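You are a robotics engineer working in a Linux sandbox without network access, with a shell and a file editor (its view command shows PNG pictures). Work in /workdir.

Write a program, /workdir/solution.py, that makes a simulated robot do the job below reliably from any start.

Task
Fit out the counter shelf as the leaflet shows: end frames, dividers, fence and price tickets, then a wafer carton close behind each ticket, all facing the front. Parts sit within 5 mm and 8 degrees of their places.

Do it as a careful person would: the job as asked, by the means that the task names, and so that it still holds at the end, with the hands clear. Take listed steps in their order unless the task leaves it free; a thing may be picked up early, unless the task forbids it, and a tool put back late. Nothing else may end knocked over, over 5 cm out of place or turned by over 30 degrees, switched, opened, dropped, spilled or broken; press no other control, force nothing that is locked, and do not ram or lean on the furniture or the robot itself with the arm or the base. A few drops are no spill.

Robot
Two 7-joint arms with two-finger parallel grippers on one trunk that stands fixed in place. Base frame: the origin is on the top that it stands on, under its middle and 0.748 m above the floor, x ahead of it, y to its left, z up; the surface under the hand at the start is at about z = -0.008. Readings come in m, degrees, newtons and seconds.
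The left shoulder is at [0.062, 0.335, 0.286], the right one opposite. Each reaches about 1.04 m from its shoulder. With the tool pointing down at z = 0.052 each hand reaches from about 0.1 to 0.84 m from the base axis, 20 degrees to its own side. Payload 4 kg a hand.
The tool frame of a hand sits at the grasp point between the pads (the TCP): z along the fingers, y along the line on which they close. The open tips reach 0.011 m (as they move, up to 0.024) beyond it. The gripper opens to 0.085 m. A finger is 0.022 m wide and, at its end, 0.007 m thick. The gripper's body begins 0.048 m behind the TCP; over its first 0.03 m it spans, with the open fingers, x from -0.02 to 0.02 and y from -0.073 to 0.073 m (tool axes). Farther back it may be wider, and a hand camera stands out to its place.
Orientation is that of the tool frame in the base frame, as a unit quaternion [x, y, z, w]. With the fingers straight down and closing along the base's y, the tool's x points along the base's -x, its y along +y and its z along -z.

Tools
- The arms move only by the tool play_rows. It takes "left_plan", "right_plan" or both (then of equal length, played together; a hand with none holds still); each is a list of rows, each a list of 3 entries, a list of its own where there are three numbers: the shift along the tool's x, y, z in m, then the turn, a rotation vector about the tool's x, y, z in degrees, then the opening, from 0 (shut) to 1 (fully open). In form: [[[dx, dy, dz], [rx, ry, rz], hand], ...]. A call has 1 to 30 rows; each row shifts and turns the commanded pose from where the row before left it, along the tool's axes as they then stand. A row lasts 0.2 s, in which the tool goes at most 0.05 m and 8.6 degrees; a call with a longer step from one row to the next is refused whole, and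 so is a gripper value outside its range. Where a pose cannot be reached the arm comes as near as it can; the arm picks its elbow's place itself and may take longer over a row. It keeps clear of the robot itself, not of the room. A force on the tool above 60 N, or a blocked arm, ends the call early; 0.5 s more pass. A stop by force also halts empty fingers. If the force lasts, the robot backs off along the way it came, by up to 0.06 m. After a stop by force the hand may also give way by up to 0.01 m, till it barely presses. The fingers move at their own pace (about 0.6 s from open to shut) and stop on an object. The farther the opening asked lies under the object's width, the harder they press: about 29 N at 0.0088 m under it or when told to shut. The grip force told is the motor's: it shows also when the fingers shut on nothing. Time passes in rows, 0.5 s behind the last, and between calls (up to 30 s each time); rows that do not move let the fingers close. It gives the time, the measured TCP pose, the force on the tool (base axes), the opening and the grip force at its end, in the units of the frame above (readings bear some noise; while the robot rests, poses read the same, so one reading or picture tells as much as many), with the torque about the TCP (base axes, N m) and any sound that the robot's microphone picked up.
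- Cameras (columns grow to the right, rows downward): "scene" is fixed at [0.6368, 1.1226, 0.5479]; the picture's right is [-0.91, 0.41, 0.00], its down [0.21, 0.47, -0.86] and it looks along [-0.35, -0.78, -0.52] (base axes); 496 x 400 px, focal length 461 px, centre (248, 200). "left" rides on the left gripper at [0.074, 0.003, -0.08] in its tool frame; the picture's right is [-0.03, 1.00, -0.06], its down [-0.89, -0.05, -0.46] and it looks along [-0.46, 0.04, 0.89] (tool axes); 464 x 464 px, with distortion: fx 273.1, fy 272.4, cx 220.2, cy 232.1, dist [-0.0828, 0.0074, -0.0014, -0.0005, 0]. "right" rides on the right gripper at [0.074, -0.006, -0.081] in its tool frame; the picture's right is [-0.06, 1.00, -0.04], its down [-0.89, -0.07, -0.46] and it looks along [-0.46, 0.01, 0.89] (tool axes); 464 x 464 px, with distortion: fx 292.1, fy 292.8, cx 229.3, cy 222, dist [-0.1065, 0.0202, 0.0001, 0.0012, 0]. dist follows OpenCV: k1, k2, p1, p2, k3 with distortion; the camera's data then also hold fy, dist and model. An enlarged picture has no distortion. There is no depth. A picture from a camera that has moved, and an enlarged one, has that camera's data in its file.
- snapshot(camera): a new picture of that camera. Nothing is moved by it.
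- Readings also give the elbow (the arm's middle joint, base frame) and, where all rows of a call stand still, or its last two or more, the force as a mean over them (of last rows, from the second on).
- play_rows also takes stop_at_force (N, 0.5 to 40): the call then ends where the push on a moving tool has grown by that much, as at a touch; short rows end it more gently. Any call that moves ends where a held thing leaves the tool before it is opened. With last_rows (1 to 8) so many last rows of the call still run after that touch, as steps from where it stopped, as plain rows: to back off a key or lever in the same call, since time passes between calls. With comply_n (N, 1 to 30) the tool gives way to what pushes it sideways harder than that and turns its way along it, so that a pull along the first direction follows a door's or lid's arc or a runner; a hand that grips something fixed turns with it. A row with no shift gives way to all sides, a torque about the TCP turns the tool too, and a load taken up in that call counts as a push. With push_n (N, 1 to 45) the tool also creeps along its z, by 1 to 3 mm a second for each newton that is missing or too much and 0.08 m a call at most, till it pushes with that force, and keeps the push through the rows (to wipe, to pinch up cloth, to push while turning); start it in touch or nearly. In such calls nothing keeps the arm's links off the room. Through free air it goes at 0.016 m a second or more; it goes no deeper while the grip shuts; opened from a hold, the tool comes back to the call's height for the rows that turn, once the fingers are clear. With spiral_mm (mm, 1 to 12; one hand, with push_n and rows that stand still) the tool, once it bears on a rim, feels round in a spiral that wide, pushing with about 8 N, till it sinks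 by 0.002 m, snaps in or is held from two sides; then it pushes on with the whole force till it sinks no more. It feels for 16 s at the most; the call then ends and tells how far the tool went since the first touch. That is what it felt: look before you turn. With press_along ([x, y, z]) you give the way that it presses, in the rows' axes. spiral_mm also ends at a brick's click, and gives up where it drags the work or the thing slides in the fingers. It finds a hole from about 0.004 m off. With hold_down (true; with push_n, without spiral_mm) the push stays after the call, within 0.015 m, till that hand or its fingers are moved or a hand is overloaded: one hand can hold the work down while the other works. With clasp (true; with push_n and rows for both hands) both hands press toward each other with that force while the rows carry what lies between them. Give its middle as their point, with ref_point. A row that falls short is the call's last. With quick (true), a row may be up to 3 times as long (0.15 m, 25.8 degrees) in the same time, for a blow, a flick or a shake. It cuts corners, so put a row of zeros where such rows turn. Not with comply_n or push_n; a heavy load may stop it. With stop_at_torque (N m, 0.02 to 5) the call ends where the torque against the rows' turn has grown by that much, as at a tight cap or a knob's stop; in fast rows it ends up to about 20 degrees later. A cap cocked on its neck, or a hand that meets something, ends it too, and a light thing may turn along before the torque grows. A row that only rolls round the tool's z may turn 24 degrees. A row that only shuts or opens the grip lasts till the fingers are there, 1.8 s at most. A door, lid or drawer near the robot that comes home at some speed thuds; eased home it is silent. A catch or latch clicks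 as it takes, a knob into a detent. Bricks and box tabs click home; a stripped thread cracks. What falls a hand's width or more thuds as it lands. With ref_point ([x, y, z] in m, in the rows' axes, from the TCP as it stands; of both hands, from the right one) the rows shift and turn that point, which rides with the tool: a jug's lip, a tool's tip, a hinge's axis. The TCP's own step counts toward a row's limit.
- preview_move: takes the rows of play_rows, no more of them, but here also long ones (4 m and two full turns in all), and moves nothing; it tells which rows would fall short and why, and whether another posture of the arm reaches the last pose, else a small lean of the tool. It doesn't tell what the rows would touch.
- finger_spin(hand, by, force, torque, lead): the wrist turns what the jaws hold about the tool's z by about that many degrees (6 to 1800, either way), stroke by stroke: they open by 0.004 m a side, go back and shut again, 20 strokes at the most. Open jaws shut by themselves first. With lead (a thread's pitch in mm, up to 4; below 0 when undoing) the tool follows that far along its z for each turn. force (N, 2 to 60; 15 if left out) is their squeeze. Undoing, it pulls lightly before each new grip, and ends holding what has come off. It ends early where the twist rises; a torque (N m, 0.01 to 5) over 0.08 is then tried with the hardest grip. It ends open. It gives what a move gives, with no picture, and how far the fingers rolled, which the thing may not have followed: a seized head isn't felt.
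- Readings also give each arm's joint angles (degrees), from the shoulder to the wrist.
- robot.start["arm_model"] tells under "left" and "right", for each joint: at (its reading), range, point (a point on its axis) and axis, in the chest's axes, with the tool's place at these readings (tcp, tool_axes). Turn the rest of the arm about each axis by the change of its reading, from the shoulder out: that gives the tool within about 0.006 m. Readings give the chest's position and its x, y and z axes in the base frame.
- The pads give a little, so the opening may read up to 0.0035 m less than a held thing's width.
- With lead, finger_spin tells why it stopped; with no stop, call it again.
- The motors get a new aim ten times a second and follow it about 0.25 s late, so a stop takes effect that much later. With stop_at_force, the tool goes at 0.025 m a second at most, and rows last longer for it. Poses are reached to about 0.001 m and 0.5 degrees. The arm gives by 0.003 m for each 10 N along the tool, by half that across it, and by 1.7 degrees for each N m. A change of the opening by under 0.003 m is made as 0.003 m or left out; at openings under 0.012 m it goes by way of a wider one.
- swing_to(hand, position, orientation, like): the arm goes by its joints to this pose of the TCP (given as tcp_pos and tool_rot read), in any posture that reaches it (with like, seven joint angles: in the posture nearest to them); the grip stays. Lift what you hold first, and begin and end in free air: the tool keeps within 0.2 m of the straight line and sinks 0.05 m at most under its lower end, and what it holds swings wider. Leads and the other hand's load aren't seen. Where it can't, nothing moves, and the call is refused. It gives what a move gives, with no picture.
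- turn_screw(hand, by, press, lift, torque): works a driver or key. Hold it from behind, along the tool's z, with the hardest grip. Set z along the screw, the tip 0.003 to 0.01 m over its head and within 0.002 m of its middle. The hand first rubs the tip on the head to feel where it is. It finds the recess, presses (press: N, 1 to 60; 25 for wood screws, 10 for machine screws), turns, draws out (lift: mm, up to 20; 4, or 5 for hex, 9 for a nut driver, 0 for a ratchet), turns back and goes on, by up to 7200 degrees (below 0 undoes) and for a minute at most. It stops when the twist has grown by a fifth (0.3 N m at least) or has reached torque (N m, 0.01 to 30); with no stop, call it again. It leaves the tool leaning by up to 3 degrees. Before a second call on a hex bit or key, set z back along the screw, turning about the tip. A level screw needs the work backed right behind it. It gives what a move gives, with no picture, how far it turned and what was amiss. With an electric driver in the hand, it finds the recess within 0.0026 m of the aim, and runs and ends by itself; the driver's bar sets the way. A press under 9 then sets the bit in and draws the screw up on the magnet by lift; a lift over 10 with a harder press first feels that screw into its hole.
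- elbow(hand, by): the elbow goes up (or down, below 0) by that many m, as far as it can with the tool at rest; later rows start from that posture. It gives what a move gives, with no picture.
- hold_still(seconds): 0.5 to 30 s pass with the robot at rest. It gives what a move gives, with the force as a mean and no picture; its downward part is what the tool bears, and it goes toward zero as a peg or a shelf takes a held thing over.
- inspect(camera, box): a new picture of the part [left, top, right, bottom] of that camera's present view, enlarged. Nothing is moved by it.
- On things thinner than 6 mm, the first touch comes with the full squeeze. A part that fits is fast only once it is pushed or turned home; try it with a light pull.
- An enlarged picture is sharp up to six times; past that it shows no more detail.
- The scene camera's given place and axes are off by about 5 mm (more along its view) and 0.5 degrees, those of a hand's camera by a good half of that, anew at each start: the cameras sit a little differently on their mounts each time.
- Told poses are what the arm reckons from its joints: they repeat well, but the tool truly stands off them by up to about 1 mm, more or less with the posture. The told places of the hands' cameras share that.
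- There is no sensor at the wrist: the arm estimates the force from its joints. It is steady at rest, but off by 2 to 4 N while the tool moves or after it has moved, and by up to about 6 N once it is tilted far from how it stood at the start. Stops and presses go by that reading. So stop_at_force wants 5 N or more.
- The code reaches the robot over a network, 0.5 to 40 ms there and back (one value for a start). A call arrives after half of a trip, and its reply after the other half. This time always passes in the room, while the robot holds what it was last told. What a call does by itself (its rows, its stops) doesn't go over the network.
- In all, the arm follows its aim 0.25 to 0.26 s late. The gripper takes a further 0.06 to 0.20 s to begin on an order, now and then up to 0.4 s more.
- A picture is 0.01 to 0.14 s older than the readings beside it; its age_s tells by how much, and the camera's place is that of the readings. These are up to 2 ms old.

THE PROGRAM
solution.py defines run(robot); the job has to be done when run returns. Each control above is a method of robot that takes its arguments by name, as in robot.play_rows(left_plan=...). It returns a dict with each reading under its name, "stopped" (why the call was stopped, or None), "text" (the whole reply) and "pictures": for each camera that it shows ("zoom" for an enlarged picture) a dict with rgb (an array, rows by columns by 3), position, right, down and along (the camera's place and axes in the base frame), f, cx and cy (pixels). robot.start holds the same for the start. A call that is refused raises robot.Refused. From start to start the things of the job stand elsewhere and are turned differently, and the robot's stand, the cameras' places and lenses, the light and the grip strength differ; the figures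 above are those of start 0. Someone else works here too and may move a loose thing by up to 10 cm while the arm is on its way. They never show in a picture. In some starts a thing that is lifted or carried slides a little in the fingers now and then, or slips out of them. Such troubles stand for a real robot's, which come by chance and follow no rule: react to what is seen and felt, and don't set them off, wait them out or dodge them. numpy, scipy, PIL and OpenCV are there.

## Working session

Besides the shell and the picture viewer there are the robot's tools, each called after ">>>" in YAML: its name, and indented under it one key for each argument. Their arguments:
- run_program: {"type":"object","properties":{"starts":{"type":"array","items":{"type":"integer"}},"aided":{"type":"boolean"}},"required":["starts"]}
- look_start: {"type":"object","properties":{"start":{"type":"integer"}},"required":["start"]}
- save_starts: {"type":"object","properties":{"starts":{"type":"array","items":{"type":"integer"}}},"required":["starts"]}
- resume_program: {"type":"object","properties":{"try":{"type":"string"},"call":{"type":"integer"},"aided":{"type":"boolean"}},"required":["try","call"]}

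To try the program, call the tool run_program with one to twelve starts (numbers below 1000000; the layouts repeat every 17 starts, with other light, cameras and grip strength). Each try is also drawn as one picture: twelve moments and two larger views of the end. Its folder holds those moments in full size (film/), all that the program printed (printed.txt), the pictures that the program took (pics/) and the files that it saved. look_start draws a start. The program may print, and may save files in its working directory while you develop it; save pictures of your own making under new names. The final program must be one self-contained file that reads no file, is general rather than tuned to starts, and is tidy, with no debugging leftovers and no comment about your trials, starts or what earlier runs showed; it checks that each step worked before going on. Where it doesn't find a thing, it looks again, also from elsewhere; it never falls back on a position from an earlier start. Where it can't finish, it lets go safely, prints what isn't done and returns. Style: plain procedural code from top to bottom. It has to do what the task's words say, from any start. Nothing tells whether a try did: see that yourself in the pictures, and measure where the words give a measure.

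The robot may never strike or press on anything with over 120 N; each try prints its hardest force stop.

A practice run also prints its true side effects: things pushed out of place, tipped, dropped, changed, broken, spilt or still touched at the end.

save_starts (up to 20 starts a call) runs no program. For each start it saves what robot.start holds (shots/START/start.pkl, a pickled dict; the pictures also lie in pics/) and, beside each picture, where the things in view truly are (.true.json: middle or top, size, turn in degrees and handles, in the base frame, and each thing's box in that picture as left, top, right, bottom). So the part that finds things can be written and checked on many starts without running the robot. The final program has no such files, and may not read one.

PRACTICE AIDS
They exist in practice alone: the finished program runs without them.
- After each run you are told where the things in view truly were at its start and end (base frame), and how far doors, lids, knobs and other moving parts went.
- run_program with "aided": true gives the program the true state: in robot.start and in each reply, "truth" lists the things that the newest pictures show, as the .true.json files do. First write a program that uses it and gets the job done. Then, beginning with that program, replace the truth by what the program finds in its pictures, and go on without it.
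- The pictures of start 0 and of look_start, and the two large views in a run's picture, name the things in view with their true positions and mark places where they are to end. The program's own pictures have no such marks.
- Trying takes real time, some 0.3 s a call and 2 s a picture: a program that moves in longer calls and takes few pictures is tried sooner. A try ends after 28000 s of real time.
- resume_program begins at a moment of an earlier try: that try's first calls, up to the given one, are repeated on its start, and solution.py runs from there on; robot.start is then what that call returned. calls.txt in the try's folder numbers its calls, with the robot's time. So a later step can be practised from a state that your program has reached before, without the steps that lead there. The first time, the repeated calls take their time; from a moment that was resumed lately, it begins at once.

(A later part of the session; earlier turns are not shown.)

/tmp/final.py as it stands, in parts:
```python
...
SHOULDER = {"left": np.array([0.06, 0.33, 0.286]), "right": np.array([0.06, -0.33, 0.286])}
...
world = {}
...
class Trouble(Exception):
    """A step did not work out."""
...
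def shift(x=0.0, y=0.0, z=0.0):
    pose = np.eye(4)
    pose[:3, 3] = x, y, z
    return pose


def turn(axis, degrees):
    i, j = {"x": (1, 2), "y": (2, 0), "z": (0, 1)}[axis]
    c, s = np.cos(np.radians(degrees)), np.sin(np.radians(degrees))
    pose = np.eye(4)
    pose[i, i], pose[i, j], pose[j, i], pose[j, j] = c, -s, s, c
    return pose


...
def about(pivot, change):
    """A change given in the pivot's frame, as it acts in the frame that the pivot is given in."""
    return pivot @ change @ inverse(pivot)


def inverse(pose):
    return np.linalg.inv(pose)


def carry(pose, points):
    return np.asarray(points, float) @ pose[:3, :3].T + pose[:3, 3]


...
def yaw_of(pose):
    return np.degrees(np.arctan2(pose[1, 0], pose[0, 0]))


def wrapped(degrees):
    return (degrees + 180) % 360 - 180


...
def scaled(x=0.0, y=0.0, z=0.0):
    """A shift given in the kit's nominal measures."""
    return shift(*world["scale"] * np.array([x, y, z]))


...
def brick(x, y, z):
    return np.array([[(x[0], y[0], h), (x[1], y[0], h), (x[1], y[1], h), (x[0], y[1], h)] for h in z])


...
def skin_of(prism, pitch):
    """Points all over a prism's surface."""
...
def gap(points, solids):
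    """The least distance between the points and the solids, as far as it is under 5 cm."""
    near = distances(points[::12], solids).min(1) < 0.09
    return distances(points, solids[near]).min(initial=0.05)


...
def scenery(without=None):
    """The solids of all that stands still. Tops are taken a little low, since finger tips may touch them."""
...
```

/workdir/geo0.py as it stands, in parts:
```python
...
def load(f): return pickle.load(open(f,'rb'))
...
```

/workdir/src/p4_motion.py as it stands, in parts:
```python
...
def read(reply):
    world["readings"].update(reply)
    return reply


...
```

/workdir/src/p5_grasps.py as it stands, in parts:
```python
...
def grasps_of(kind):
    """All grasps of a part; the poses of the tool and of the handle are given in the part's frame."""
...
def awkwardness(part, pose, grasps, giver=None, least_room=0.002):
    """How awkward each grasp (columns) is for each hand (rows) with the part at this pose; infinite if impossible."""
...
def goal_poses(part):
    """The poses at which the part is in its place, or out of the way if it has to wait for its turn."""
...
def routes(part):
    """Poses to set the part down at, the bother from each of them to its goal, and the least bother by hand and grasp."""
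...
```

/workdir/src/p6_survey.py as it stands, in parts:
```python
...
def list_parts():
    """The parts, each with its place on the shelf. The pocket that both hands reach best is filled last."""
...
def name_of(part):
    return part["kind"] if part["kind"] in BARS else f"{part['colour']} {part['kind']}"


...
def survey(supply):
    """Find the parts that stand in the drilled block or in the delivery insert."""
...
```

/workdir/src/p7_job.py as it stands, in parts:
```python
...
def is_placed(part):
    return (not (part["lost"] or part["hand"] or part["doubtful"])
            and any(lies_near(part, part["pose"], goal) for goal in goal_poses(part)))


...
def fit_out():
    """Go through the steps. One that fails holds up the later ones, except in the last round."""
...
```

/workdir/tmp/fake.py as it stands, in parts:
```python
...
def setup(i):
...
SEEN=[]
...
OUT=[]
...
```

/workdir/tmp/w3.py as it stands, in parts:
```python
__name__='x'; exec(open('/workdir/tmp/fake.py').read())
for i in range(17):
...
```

```bash
cd /workdir && sed -n 95,201p src/p2*.py; cat src/p6*.py
```

```text
    prisms = hand_prisms(opening)
    pitches = [0.004] * 2 + [0.008] * 4 + [0.012] * 4 + [0.02]
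    return solids_of(prisms), np.vstack([skin_of(*pair) for pair in zip(prisms, pitches)])


def wires_of(kind):
    """The straight pieces of a wire part: their ends and radius."""
    half, top, bend = SIZE[kind][0] / 2 - 0.002, SIZE[kind][2] - 0.002, 0.0085
    side = [(half, 0.002), (half, top - bend), (half - 0.29 * bend, top - 0.29 * bend), (half - bend, top)]
    hoop = side + [(-x, z) for x, z in side[::-1]]
    pieces = [(a, b, 0.002) for a, b in zip(hoop, hoop[1:])]
    pieces += [((-half, z), (half, z), 0.0017) for z in BARS[kind]]
    if kind == "fence":
        pieces += [((x, BARS[kind][0]), (x, top), 0.001) for x in np.linspace(-half, half, 9)[1:-1]]
    scale = world["scale"]
    return [(scale * np.array([a[0], 0, a[1]]), scale * np.array([b[0], 0, b[1]]), scale * radius)
            for a, b, radius in pieces]


@functools.lru_cache(maxsize=None)
def part_body(kind):
    """A part's solids and points all over it, in its own frame."""
    if kind in BARS:
        wires = wires_of(kind)
        return solids_of([rod(*wire) for wire in wires]), np.vstack([beads(a, b, 0.004) for a, b, _ in wires])
    x, y, z = size_of(kind)
    prism = brick((-x / 2, x / 2), (-y / 2, y / 2), (0, z))
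    return solids_of([prism]), skin_of(prism, 0.006)


def pose_of(part):
    return tool_pose(part["hand"]) @ inverse(part["grasp"]) if part["hand"] else part["pose"]


def middle_of(kind, pose):
    return pose @ shift(z=size_of(kind)[2] / 2)


def is_over_shelf(kind, pose):
    x, y, _ = carry(inverse(world["shelf"]), middle_of(kind, pose)[:3, 3]) / world["scale"]
    return abs(x) < 0.168 and -0.06 < y < 0.124


def stood_up(part, pose):
    """The pose nearest to this one at which the part stands upright, in its seat on the shelf or in the supply."""
    floor = part["place"][2, 3] if is_over_shelf(part["kind"], pose) else SUPPLY_FLOOR
    x, y, _ = carry(pose, 0.7 * size_of(part["kind"])[2] * UP)
    return shift(x, y, world["counter"] + floor) @ turn("z", yaw_of(pose))


def shelf_solids():
    prisms = [brick((-0.168, 0.168), (-0.048, 0.124), (0, 0.028)),
              brick((-0.154, 0.154), (-0.06, -0.048), (0, 0.03)),
              brick((-0.166, 0.166), (0.116, 0.124), (0, 0.154))]
    prisms += [rod(socket * (1, 1, 0), socket - (0, 0, 0.002), RIM_OUTER) for socket in SOCKETS]
    return solids_of([world["scale"] * prism for prism in prisms]) @ inverse(world["shelf"])


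def supply_prisms():
    """The drilled block and the delivery insert, as they lie round the slots of their parts."""
    for supply in ("block", "insert"):
        feet = [carry(part["home"], corners(size_of(part["kind"]))[:4])[:, :2] for part in world["parts"]
                if part["supply"] == supply and part["home"] is not None]
        if feet:
            middle, sides, angle = cv2.minAreaRect(np.float32(np.vstack(feet)))
            rim = cv2.boxPoints((middle, np.add(sides, 0.028), angle))
            yield np.array([[(x, y, world["counter"] + z) for x, y in rim] for z in (0, world["scale"] * SUPPLY_TOP - 0.002)])


def column(hand, radius):
    return rod(SHOULDER[hand] * (1, 1, 0), SHOULDER[hand] + 0.05 * UP, radius)


def other_parts(without):
    """The solids of the parts that stand or lie about."""
    return np.vstack([solids_of([])] + [part_body(part["kind"])[0] @ inverse(part["pose"]) for part in world["parts"]
                                        if part is not without and not part["hand"] and not part["lost"]])


def scenery(without=None):
    """The solids of all that stands still. Tops are taken a little low, since finger tips may touch them."""
    robot = [column(hand, 0.052) for hand in HANDS]
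    robot += [rod((0, 0, -0.01), (0, 0, 0.08), 0.05), rod((-0.08, 0, 0.115), (0.06, 0, 0.115), 0.025), rod(*POLE, 0.025)]
    solids = [solids_of([brick((-2, 2), (-2, 2), (-1, world["counter"] - 0.002))] + robot + [*supply_prisms()])]
    if world["shelf"] is not None:
        solids.append(shelf_solids())
    return np.vstack(solids + [other_parts(without)])


def back_room():
    """The room that belongs to the leaflet and to the wall, behind the site where the shelf was first seen."""
    wall = solids_of([brick((0.46, 1), (-2, 2), (-1, 2))]) @ turn("z", 45)
    if world["site"] is None:
        return wall
    slope = np.array([[(x, y, z) for y, z in ((0.17, 0), (0.35, 0.27), (0.6, 0.27), (0.6, 0))] for x in (-0.35, 0.4)])
    return np.vstack([wall, solids_of([slope]) @ inverse(world["site"])])


def wrist_of(pose):
    return pose[:3, 3] - WRIST_BEHIND_TCP * pose[:3, 2]


def arm_solids(hand):
    """The arm and its hand as they stand now."""
    pose, elbow = tool_pose(hand), np.array(world["readings"][hand + "_elbow"])
    links = solids_of([rod(SHOULDER[hand], elbow, 0.05), rod(elbow, wrist_of(pose), 0.05)])
    return np.vstack([links, hand_body(round(grip_width(hand), 3))[0] @ inverse(pose)])


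# ---------------------------------------------------------------- looking round

def begin(robot):
    world.clear()
    world.update({"robot": robot, "readings": dict(robot.start), "site": None, "parts": [], "insert drawn out": 0.0,
                  "cast": {hand: np.ones(3) for hand in HANDS}})
    world["opening"] = {hand: FULL_OPENING for hand in HANDS}
    world["lens"] = {hand: look(hand) for hand in HANDS}
    world["mount"] = {hand: inverse(tool_pose(hand)) @ world["lens"][hand]["told"] for hand in HANDS}


def search_shelf():
    """Look over the counter in front of the left arm until the shelf's sockets show."""
    for x, y, heading in ((0.33, 0.35, 135), (0.36, 0.33, 45), (0.4, 0.2, 0), (0.42, 0.48, 90), (0.27, 0.25, -45)):
        area = corners((0.36, 0.36, 0.05)) + (x, y, 0)
        found = guess_shelf([look_at("left", area, from_above(heading, 12), 0.38, heading)], least=9)
        if found:
            return found
    raise Trouble("the shelf was not found")


def gauge_camera(hand):
    """Calibrate a hand's camera on the shelf's sockets; the left one also measures the shelf."""
    middle = 0.0 if hand == "left" else 0.1
    yaw, sockets = yaw_of(world["shelf"]) + chance.uniform(-10, 10), carry(world["shelf"], world["scale"] * SOCKETS)
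    views = []
    for x, half, distance, heading, slant in ((middle, 0.17 - middle / 2, 0.32, 270, 0),
                                              (0.12, 0.05, 0.25, 180, 12), (1.6 * middle - 0.12, 0.05, 0.25, 180, 12),
                                              (0, 0.17, 0.42, 180, 30), (middle, 0.17 - middle / 2, 0.32, 90, 5)):
        points = np.vstack([socket + corners((0.02, 0.02, 0)) for socket in sockets[np.abs(SOCKETS[:, 0] - x) < half]])
        views.append(look_at(hand, points, from_above(yaw + heading, slant), distance, yaw + heading))
    if calibrate(hand, views, measure_kit=hand == "left") > 0.1:
        raise Trouble(f"the {hand} camera does not see the shelf where it was")
    pixels = np.vstack([view["rgb"][::8, ::8].reshape(-1, 3) + 1.0 for view in views])
    world["cast"][hand] = np.median(pixels / pixels.mean(1, keepdims=True), axis=0)
    world["counter"] = world["shelf"][2, 3]


def measure_shelf():
    """Find the shelf, measure the kit on it and calibrate both cameras."""
    world.update({"scale": 1.0, "counter": 0.0, "shelf": None, "mount error": {hand: np.eye(4) for hand in HANDS}})
    park("right")
    world["shelf"], world["scale"] = search_shelf()
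    if world["site"] is None:
        world["site"] = world["shelf"]
    gauge_camera("left")
    park("left")
    gauge_camera("right")
    world["parts"] = list_parts()
    for table in (part_body, grasps_of):
        table.cache_clear()


def list_parts():
    """The parts, each with its place on the shelf. The pocket that both hands reach best is filled last."""
    rails = [("end frame", RAILS[0]), ("end frame", RAILS[-1])] + [("divider", x) for x in RAILS[1:-1]]
    entries = [(kind, "dark", scaled(x, 0.05, 0.03) @ turn("z", 90)) for kind, x in rails]
    entries += [("ticket", COLOURS[lane], scaled(LANES[lane], -0.054, 0.008)) for lane in (3, 2, 0, 1)]
    entries += [("fence", "dark", scaled(0, -0.024, 0.03))]
    entries += [("carton", colour, scaled(x, 0.0015, 0.03)) for colour, x in zip(COLOURS, LANES)]
    return [{"kind": kind, "colour": colour, "place": place, "supply": "block" if kind in BARS else "insert",
             "pose": None, "home": None, "lost": True, "doubtful": False, "waiting": False, "sureness": 0.0,
             "hand": None, "grip": None, "grasp": None, "failures": [], "tries": 0} for kind, colour, place in entries]


def name_of(part):
    return part["kind"] if part["kind"] in BARS else f"{part['colour']} {part['kind']}"


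def frame_points(part, *poses):
    """A few points spread over the part at these poses, to aim a camera at."""
    box = corners(size_of(part["kind"]))
    return np.vstack([carry(pose, np.vstack([box, (box + box.mean(0)) / 2])) for pose in poses])


def viewer(point):
    """The hand whose camera gets best at this point; the other one makes way."""
    near_right, near_left = (length((point - SHOULDER[hand])[:2]) for hand in ("right", "left"))
    hand = "right" if near_right < 0.6 or (near_left < 0.2 and near_right < 0.7) else "left"
    get_ready(hand)
    return hand


def look_from(hand, points, directions, distance, part=None):
    """Pictures of the points from as many of these directions as the hand gets to."""
    rise(hand)
    set_opening(hand, FULL_OPENING)
    views = []
    for direction in directions:
        with contextlib.suppress(Trouble):
            views.append(look_at(hand, points, direction, distance, part=part))
    if not views:
        raise Trouble(f"the {hand} camera has no view")
    return views


def look_round(hand, middle, width):
    """Pictures of the area round middle from above and from all sides."""
    azimuth = yaw_of(world["shelf"]) - chance.uniform(50, 90)
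    area = carry(shift(*middle[:2], world["counter"]) @ turn("z", azimuth), corners((width, width, 0.12), 0.03))
    return look_from(hand, area, [UP] + [from_above(azimuth + angle, 22) for angle in range(0, 360, 72)], 0.36)


def read_prints(part, pose, views, flips):
    """The pose turned by that one of the flips which suits the prints; the first has the benefit of the doubt."""
    options = [about(middle_of(part["kind"], pose), flip) @ pose for flip in flips]
    if part["kind"] in BARS:
        return pose
    misfits = np.array([print_misfit(part, option, views) for option in options])
    misfits[0] -= part["sureness"]
    part["sureness"] = min(np.diff(np.sort(misfits))[0], 0.25 if part["hand"] or stands_upright(pose) else 0.1)
    return options[misfits.argmin()]


def is_unread(part):
    """Whether the prints seen so far leave it open which way round the part is."""
    return part["kind"] not in BARS and part["sureness"] < 0.05


def half_turns():
    """The turns about its middle after which a box fills the same room; the first two keep it upright."""
    return [np.eye(4)] + [turn(axis, 180) for axis in "zxy"]


def look_alikes(kind, pose):
    """This pose and, for a fence that is not upright, those at which most of its ladder would look the same."""
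    if kind != "fence" or stands_upright(pose):
        return [pose]
    ladder, cell = scaled(z=BARS[kind][1]), (SIZE[kind][0] - 0.004) / 8
    return [pose @ scaled(x=cells * cell) @ about(ladder, turn("x", flip)) for cells in range(-2, 3) for flip in (0, 180)]


def at_home(part):
    """Whether the part is still in its slot in the supply, for all that is known."""
    if part["pose"] is None:
        return True
    return part["home"] is not None and np.allclose(pose_of(part)[:3], part["home"][:3], rtol=0, atol=(0.2, 0.2, 0.2, 0.01))


def stands_as_before(part, views):
    pose, match, seen = fit_standing(part, part["pose"], views)
    return match > 0.7 and seen > 0.15 and length(frame_points(part, pose - part["pose"])).mean() < 0.003


def follow_shelf(views, free_hand):
    """Check on the pictures where the shelf stands, with all that is on it. Returns how far it has shifted."""
    before = world["shelf"]
    load = [part for part in world["parts"] if not part["lost"] and is_over_shelf(part["kind"], part["pose"])]
    if not views or (shelf_is_gone(views) and not any(stands_as_before(part, views) for part in load if not part["hand"])):
        views = look_round(free_hand, carry(before, (0, 0.04, 0)), 0.36)
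        if shelf_is_gone(views):
            found = guess_shelf(views, least=7)
            if not found:
                raise Trouble("the shelf was not found")
            world["shelf"] = found[0]
    drift = shelf_drift(views)
    if drift is not None and (world["shelf"] is not before or length(carry(drift, SOCKETS) - SOCKETS).mean() > 0.0018):
        world["shelf"] = world["shelf"] @ drift
    for part in load:
        part["pose"] = world["shelf"] @ inverse(before) @ part["pose"]
    return length(carry(world["shelf"] - before, SOCKETS)).max()


def common_change(pairs):
    """The level shift and turn that best takes the first pose of each pair to the second, half turns aside."""
    if not pairs:
        return np.eye(4)
    old, new = np.mean(pairs, axis=0)[:, :2, 3]
    angle = np.mean([wrapped(2 * (yaw_of(b) - yaw_of(a))) / 2 for a, b in pairs])
    return shift(*new) @ turn("z", angle) @ shift(*-old)


def survey(supply):
    """Find the parts that stand in the drilled block or in the delivery insert."""
    hand, x, width = ("left", -0.29, 0.3) if supply == "block" else ("right", 0.29, 0.24)
    family = [part for part in world["parts"] if part["supply"] == supply]
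    parts = sorted(filter(at_home, family), key=lambda part: -np.prod(SIZE[part["kind"]]))
    homes = [(part, part["home"]) for part in family if part["home"] is not None]
    middle = np.mean([home[:3, 3] for _, home in homes], axis=0) if homes else carry(world["site"], (x, 0.02, 0))
    get_ready(hand)
    views = look_round(hand, middle, width)
    for part in family:
        part.update(lost=part["lost"] or at_home(part), home=None)
    for aside in ((0, 0, 0), (0, 0.07, 0), (-0.08, -0.04, 0), (0.08, -0.04, 0)):
        missing = [part for part in parts if part["lost"]]
        spot = middle + world["site"][:3, :3] @ aside
        if missing and any(aside):
            views = look_round(hand, spot, width)
        for part in missing:
            pose = detect(part, views, spot, upright=True)
            if pose is not None:
                part.update(pose=fit_standing(part, pose, views)[0], lost=False, sureness=0.0)
        for part in missing:
            if not part["lost"]:
                part["pose"] = read_prints(part, part["pose"], views, half_turns()[:2])
                part["doubtful"] = is_unread(part)
    for part in parts:
        part["home"] = None if part["lost"] else part["pose"]
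    change = common_change([(home, part["home"]) for part, home in homes if part["home"] is not None])
    for part, home in homes:
        if part["home"] is None:
            part["home"] = change @ home


def examine(part):
    """Look closely at a part from three sides and bring its pose up to date; if it is not there it is lost."""
    pose = part["pose"]
    directions = [from_above(yaw_of(pose) + side, slant) for side, slant in ((-90, 28), (0, 0), (90, 28))]
    views = look_from(viewer(pose[:3, 3]), frame_points(part, pose), directions, 0.26, part)
    leeway = (0.006, 0.006, 0.004, 6, *[0.4 / size_of(part["kind"])[0]] * 2)
    fits = [polish(part, each, views, leeway) for each in look_alikes(part["kind"], pose)]
    pose, match, _ = max(fits, key=lambda fit: fit[1])
    settled = fit_standing(part, stood_up(part, pose), views) if stands_upright(pose) else fit_lying(part, pose, views)
    if settled[1] > max(match - 0.05, 0.6):
        pose, match, _ = settled
    if match > 0.6 and share_of_others(part, pose) < 0.4:
        part.update(pose=read_prints(part, pose, views, half_turns()[:2 if at_home(part) else 4]), doubtful=False)
    elif at_home(part):
        survey(part["supply"])
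    else:
        part["lost"] = True


def search_for(part):
    """Look for a lost part all over the counter; first where it was last, where a faint likeness is examined too."""
    known = part["pose"]
    last = world["shelf"] if known is None else known
    places = carry(world["site"], [(0, 0, 0), (-0.3, 0, 0), (0.3, 0, 0), (0.15, 0.2, 0), (-0.2, 0.2, 0)])
    places = sorted(places, key=lambda place: length(place - last[:3, 3]))
    for middle, least_score in [(last[:3, 3], 0.45)] + [(place, 0.6) for place in places]:
        views = look_round(viewer(middle), middle, 0.22)
        slots = [slot for slot in (part["home"], *stations(part)[::2]) if slot is not None]
        fits = [fit_standing(part, slot, views) for slot in slots if length(slot[:2, 3] - middle[:2]) < 0.15]
        pose = next((pose for pose, match, seen in fits if match > 0.8 and seen > 0.25), None)
        pose = detect(part, views, middle, upright=False, least_score=least_score) if pose is None else pose
        if pose is not None:
            flips = sorted(half_turns(), key=lambda flip: angle_between(last, pose @ flip))
            part["sureness"] = 0.02
            part.update(pose=read_prints(part, pose, views, flips), lost=False, doubtful=True)
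            examine(part)
            if not part["lost"]:
                return
            part["pose"] = known
    raise Trouble("it was not found")
```

```bash
cd /workdir && cat > tmp/f8.py <<'EOF'
__name__='x'; exec(open('/workdir/tmp/fake.py').read())
def install(p):
    OUT.clear(); SEEN.clear()
    try:
        for k in range(8):
            if not is_placed(p): (pass_on if p['hand'] else take)(p)
        if not is_placed(p): raise Trouble('loop')
    except Trouble as e:
        OUT.append('!!'+str(e)); STUCK(p); p.update(hand=None,pose=goal_poses(p)[0],doubtful=False)
    line.append(p['kind'][0]+':'+' '.join(OUT)+('*%d'%len(p['failures']) if p['failures'] else ''))
def STUCK(p):
    w={k:x for k,x in world.items() if k not in('robot','lens')}; w['readings']={k:x for k,x in world['readings'].items() if k!='pictures'}
    pickle.dump((w,[q is p for q in world['parts']].index(True)),open('/workdir/tmp/stuck/%d_%d.pk'%(seed,len(line)),'wb'))
gauge_camera=lambda h:world.update(counter=world['shelf'][2,3])
_lr,_pk,_rs,_po=look_round,park,rise,polish
def sample(seed):
    global look_round,park,rise,polish
    rng=np.random.default_rng(seed); i=seed%17; SH=setup(i); world.update(shelf=SH,site=SH); world['parts']=list_parts()
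    look_round=lambda *a:[]; park=rise=lambda *a:0; polish=lambda p,P,*a,**k:(P,1,1); survey('block'); survey('insert'); park,rise=_pk,_rs
    world['shelf']=None; S=scenery()[1:]; pts=world['scale']*skin_of(brick((-0.168,0.168),(-0.06,0.124),(0.005,0.015)),0.01)
    C=SH@scaled(y=0.032)
    while True:
        r,a,t=rng.uniform(0.05,0.1),rng.uniform(0,6.283),rng.uniform(-35,35)
        N=about(C,shift(r*np.cos(a),r*np.sin(a))@turn('z',t))@SH
        if gap(carry(N,pts),S)>0.004 and carry(inverse(SH)@N,pts)[:,1].max()<0.22: return i,SH,N,(round(1000*r*np.cos(a)),round(1000*r*np.sin(a)),round(t))
os.makedirs('/workdir/tmp/stuck',exist_ok=True)
def print(*a,**k): line.append('<'+' '.join(map(str,a))+'>')
import builtins
for seed in map(int,sys.argv[1:]):
    t0=time.time(); line=[]; i,SH,N,d=sample(seed); setup(i); world['site']=SH; SC=world['scale']; search_shelf=lambda:(N,SC)
    polish=lambda p,P,*a,**k:(P,1,1); look_round=lambda *a:[]
    fit_out()
    builtins.print(seed,i,d,' | '.join(line).replace('(0,0)','').replace('(0)',''),round(world['readings']['time']),round(time.time()-t0),flush=True)
EOF
(timeout 560 python3 tmp/f8.py $(seq 0 2 40) > tmp/s0.txt 2>&1 &) ; timeout 560 python3 tmp/f8.py $(seq 1 2 41) > tmp/s1.txt 2>&1; cat tmp/s0.txt tmp/s1.txt | cut -c1-420
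```

```text
0 0 (-27, -49, 10) e:L>-156 | e:L(10)>156 | d:L>-78 | d:L>0 | d:L>78 | c:WR>117 | c:WR(-10)>39 | t:L(28)>39 L(36)>117 | t:R(-10)>39 | t:L(-10)>-117 | t:L(10)>-39 | f:L(10)>0 | c:L>-117 | c:L>-39 | c:L(10)>39 | c:L(20)>117 681 113
2 2 (27, 64, -11) e:L>-156 | e:L>156 | d:L>-78 | d:L>0 | d:L>78 | c:WR>117 | c:WR(-10)>39 | t:R>117 | t:R(10)>39 | t:L>-117 | t:L(10)>-39 | f:L>0 | c:L>-117 | c:L>-39 | c:L>39 | c:L>117 620 123
4 4 (17, -69, 34) e:L>-156 | e:L>156 | d:L>-78 | d:L>0 | d:L>78 | c:WR(-10)>117 | c:WL(20)>-117 | t:L(28)>117 | t:L(36)>39 | t:L(20)>-117 | t:L(20)>-39 | f:L>0 | c:L>-117 | c:L>-39 | c:L>39 | c:L>117 689 93
6 6 (-33, 72, -6) e:L>-156 | e:L>156 | d:L>-78 | d:L>0 | d:L>78 | c:WR(-20)>39 | c:WR>117 | t:L(10)>117 | t:R(20)>39 | t:L(20)>-117 | t:L(28)>-39 | f:L>0 | c:L>-117 | c:L>-39 | c:L>39 | c:L>117 670 96
8 8 (-3, 71, 6) e:L>-156 | e:L>156 | d:L>-78 | d:L>0 | d:L>78 | c:WR>117 | c:WL(10)>-39 | t:R>117 | t:R(-10)>39 | t:L(20)>-117 | t:L(10)>-39 | f:L>0 | c:L>-117 | c:L>-39 | c:L>39 | c:L>117 638 108
1 1 (1, -51, 3) e:L>-156 | e:L(10)>156 | d:L>-78 | d:L>0 | d:L>78 | c:WL>-117 | c:WR>117 | t:L(-10)>-39 L(36)>117 | t:L(20)>39 | t:L(20)>-117 | t:L>-39 | f:L>0 | c:L>-117 | c:L>-39 | c:L>39 | c:L(20)>117 714 95
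3 3 (25, 74, 0) e:L>-156 | e:L>156 | d:L>-78 | d:L>0 | d:L>78 | c:WR>117 | c:WL>-117 | t:R>117 | t:R>39 | t:L(-10)>-117 | t:L(20)>-39 | f:L>0 | c:L>-117 | c:L>-39 | c:L>39 | c:L>117 643 108
5 5 (-3, -62, 12) e:L>-156 | e:L>156 | d:L>-78 | d:L(10)>0 | d:L>78 | c:WR(-10)>117 | c:WL>-117 | t:R>117 | t:R(-10)>39 | t:L>-117 | t:L(10)>-39 L>-39 | f:L>0 | c:L>-117 | c:L>-39 | c:L>39 | c:L(10)>117 707 84
7 7 (37, -36, -2) e:L>-156 | e:L>156 | d:L>-78 | d:L>0 | d:L>78 | c:WR>39 | c:WR>117 | t:R(10)>117 | t:R>39 | t:R(28)>-117 | t:R(20)>-39 | f:L>0 | c:L>-117 | c:L>-39 | c:L>39 | c:R>117 636 121
9 9 (-4, -65, -15) e:L>-156 | e:L(36)>156 | d:L>-78 | d:L>0 | d:L(20)>78 | c:WL(10)>-117 | c:WL(10)>39 | t:L(20)>117 | t:L(20)>39 | t:L(36)>-39 L>-117 | t:L>-39 | f:L>0 | c:L>-117 | c:L>-39 | c:L>39 | c:L(10)>117 705 70
```

```bash
cd /workdir && (python3 tmp/f8.py $(seq 10 2 98) > tmp/s0.txt 2>&1 &) ; python3 tmp/f8.py $(seq 11 2 99) > tmp/s1.txt 2>&1; sleep 100; echo done
```

```text
Still running in the background as job /tmp/bash_jobs.1000/30ad086a0cca (pid 15164).
```

```bash
cd /workdir && sleep 560; cat tmp/s0.txt tmp/s1.txt | wc -l; grep -h '!!\|<\|HO\|Trace' tmp/s0.txt tmp/s1.txt | cut -c1-520
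```

```text
32
16 16 (10, -75, 32) e:L>-156 | e:L(10)>156 | d:L>-78 | d:L(10)>0 | d:L(10)>78 | c:WR>117 | c:WL(10)>-117 | t:L-HO R-HO L(-40)>-117 L(45)>117*2 | t:L>-117 L(45)>39 | t:L(20)>-117 | t:L-HO R-HO L(60)>-39*2 | f:L(20)>0 | c:L>-117 | c:L(10)>-39 | c:L(28)>39 | c:L(20)>117 1042 119
18 1 (-4, -51, 12) e:L>-156 | e:L>156 | d:L>-78 | d:L>0 | d:L>78 | c:WL>-117 | c:WR>117 | t:L(-10)>-39 L(45)>117 | t:L(28)>39 | t:L(20)>-117 | t:L(-10)>-39 | f:L>0 | c:L>-117 | c:L>-39 | c:L>39 | c:!!the left hand has no clear way*1 728 84
11 11 (27, -43, -2) e:L>-156 | e:L(10)>156 | d:L>-78 | d:L(10)>0 | d:L(20)>78 | c:WR>117 | c:WL>-117 | t:L-HO R-HO L-HO R-HO L-HO R-HO L-HO !!loop*7 | t:L(10)>-39 L(28)>39 | t:L>-117 | t:L(20)>-39 | f:L(10)>0 | c:L>-117 | c:L(10)>-39 | c:L(20)>39 | c:L(28)>117 1022 133
```

```bash
cd /workdir && sleep 570; cat tmp/s0.txt tmp/s1.txt | wc -l
```

```text
68
```

```bash
cd /workdir && sleep 570; cat tmp/s0.txt tmp/s1.txt | wc -l
```

```text
78
```

```bash
cd /workdir && sleep 570; cat tmp/s0.txt tmp/s1.txt | wc -l; grep -h '!!\|<\|HO\|Trace' tmp/s0.txt tmp/s1.txt | python3 -c "
import sys
for l in sys.stdin:
    a=l.split(' | '); print(a[0].split(')')[0]+')',[(k,x.strip()) for k,x in enumerate(a) if '!!' in x or '<' in x or 'HO' in x])"
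```

```text
89
16 16 (10, -75, 32) [(7, 't:L-HO R-HO L(-40)>-117 L(45)>117*2'), (10, 't:L-HO R-HO L(60)>-39*2')]
18 1 (-4, -51, 12) [(15, 'c:!!the left hand has no clear way*1 728 84')]
42 8 (16, -84, -3) [(8, 't:!!no hand could get at it')]
46 12 (13, -80, 1) [(10, 't:L-HO R-HO L(55)>-39*2')]
62 11 (-1, -80, 20) [(7, 't:!!no hand could get at it'), (8, 't:L-HO R-HO L(49)>39*2')]
66 15 (1, -77, 33) [(8, 't:L-HO R-HO L(75)>-39 L(36)>39*2'), (10, 't:L-HO R-HO L(-40)>-39*2')]
82 14 (5, -75, -25) [(7, 't:!!no hand could get at it')]
96 11 (13, -68, 35) [(8, 't:L-HO R-HO L(53)>39*2'), (9, 't:!!no hand could get at it')]
11 11 (27, -43, -2) [(7, 't:L-HO R-HO L-HO R-HO L-HO R-HO L-HO !!loop*7')]
47 13 (2, -87, -2) [(9, 't:!!no hand could get at it')]
49 15 (-13, -67, 30) [(8, 't:L-HO R-HO L(70)>-39 L(28)>39*2')]
83 15 (6, -76, 19) [(7, 't:!!no hand could get at it'), (8, 't:L-HO R-HO L(60)>-39 L(28)>39*2'), (10, 't:L-HO R-HO L(-40)>-39*3')]
```

```bash
cd /workdir && cat > tmp/r3.py <<'EOF'
exec(open('/workdir/off.py').read())
for f in sorted(glob.glob('tmp/stuck/*.pk')):
    w,k=pickle.load(open(f,'rb')); world.clear(); world.update(w); p=world['parts'][k]
    for t in (part_body,grasps_of): t.cache_clear()
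    nf=len(p['failures']); p['failures']=[]; p['hand']=None
    poses,rest_,onward=routes(p); g=grasps_of(p['kind'])
    A=awkwardness(p,p['pose'],g); B=awkwardness(p,poses[0],g)
    print(f[10:],name_of(p),'nf',nf,'rest',rest_.round(),'onward',np.isfinite(onward).sum(1),'pick',np.isfinite(A).sum(1),'goal',np.isfinite(B).sum(1),'best',(A+onward).min(1).round(1),'goal-col',(1000*(poses[0][:2,3]-SHOULDER['left'][:2])).round(),'pick-col',(1000*(p['pose'][:2,3]-SHOULDER['left'][:2])).round(),'dyaw',round(wrapped(yaw_of(p['pose'])-yaw_of(poses[0]))))
EOF
python3 tmp/r3.py
```

```text
11_7.pk purple ticket nf 7 rest [ 0. 12. inf 13. inf 18. 25. 11. inf] onward [75  0] pick [24 75] goal [2 0] best [26.7  inf] goal-col [ 73. -34.] pick-col [  76. -180.] dyaw -3
18_15.pk purple carton nf 1 rest [0. 5. 5. 5. 5. 5. 5. 4. 5.] onward [216 184] pick [211 181] goal [126  98] best [0.6 1.4] goal-col [165. -60.] pick-col [ 167. -223.] dyaw 169
42_8.pk green ticket nf 0 rest [ 0.  5. inf  5. inf  5. inf] onward [65  0] pick [ 9 70] goal [46  0] best [inf inf] goal-col [155. 117.] pick-col [ 133. -133.] dyaw 2
47_9.pk red ticket nf 0 rest [ 0.  4. inf  4. inf] onward [65  0] pick [56 98] goal [30  0] best [inf inf] goal-col [321. 216.] pick-col [ 169. -147.] dyaw 7
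62_7.pk purple ticket nf 0 rest [ 0. inf inf inf inf inf inf inf inf] onward [0 0] pick [ 24 100] goal [0 0] best [inf inf] goal-col [ 83. -35.] pick-col [  76. -180.] dyaw -25
82_7.pk purple ticket nf 0 rest [ 0.  6. inf  6. inf  6. inf  6. inf] onward [66  0] pick [ 33 142] goal [42  0] best [inf inf] goal-col [148. 101.] pick-col [  75. -186.] dyaw 20
83_7.pk purple ticket nf 0 rest [ 0. inf inf inf inf inf inf inf inf] onward [0 0] pick [ 30 102] goal [0 0] best [inf inf] goal-col [ 66. -13.] pick-col [  80. -164.] dyaw -16
96_9.pk red ticket nf 0 rest [ 0.  8. inf inf inf] onward [2 0] pick [ 12 105] goal [2 0] best [inf inf] goal-col [105. 142.] pick-col [  24. -246.] dyaw 140
```

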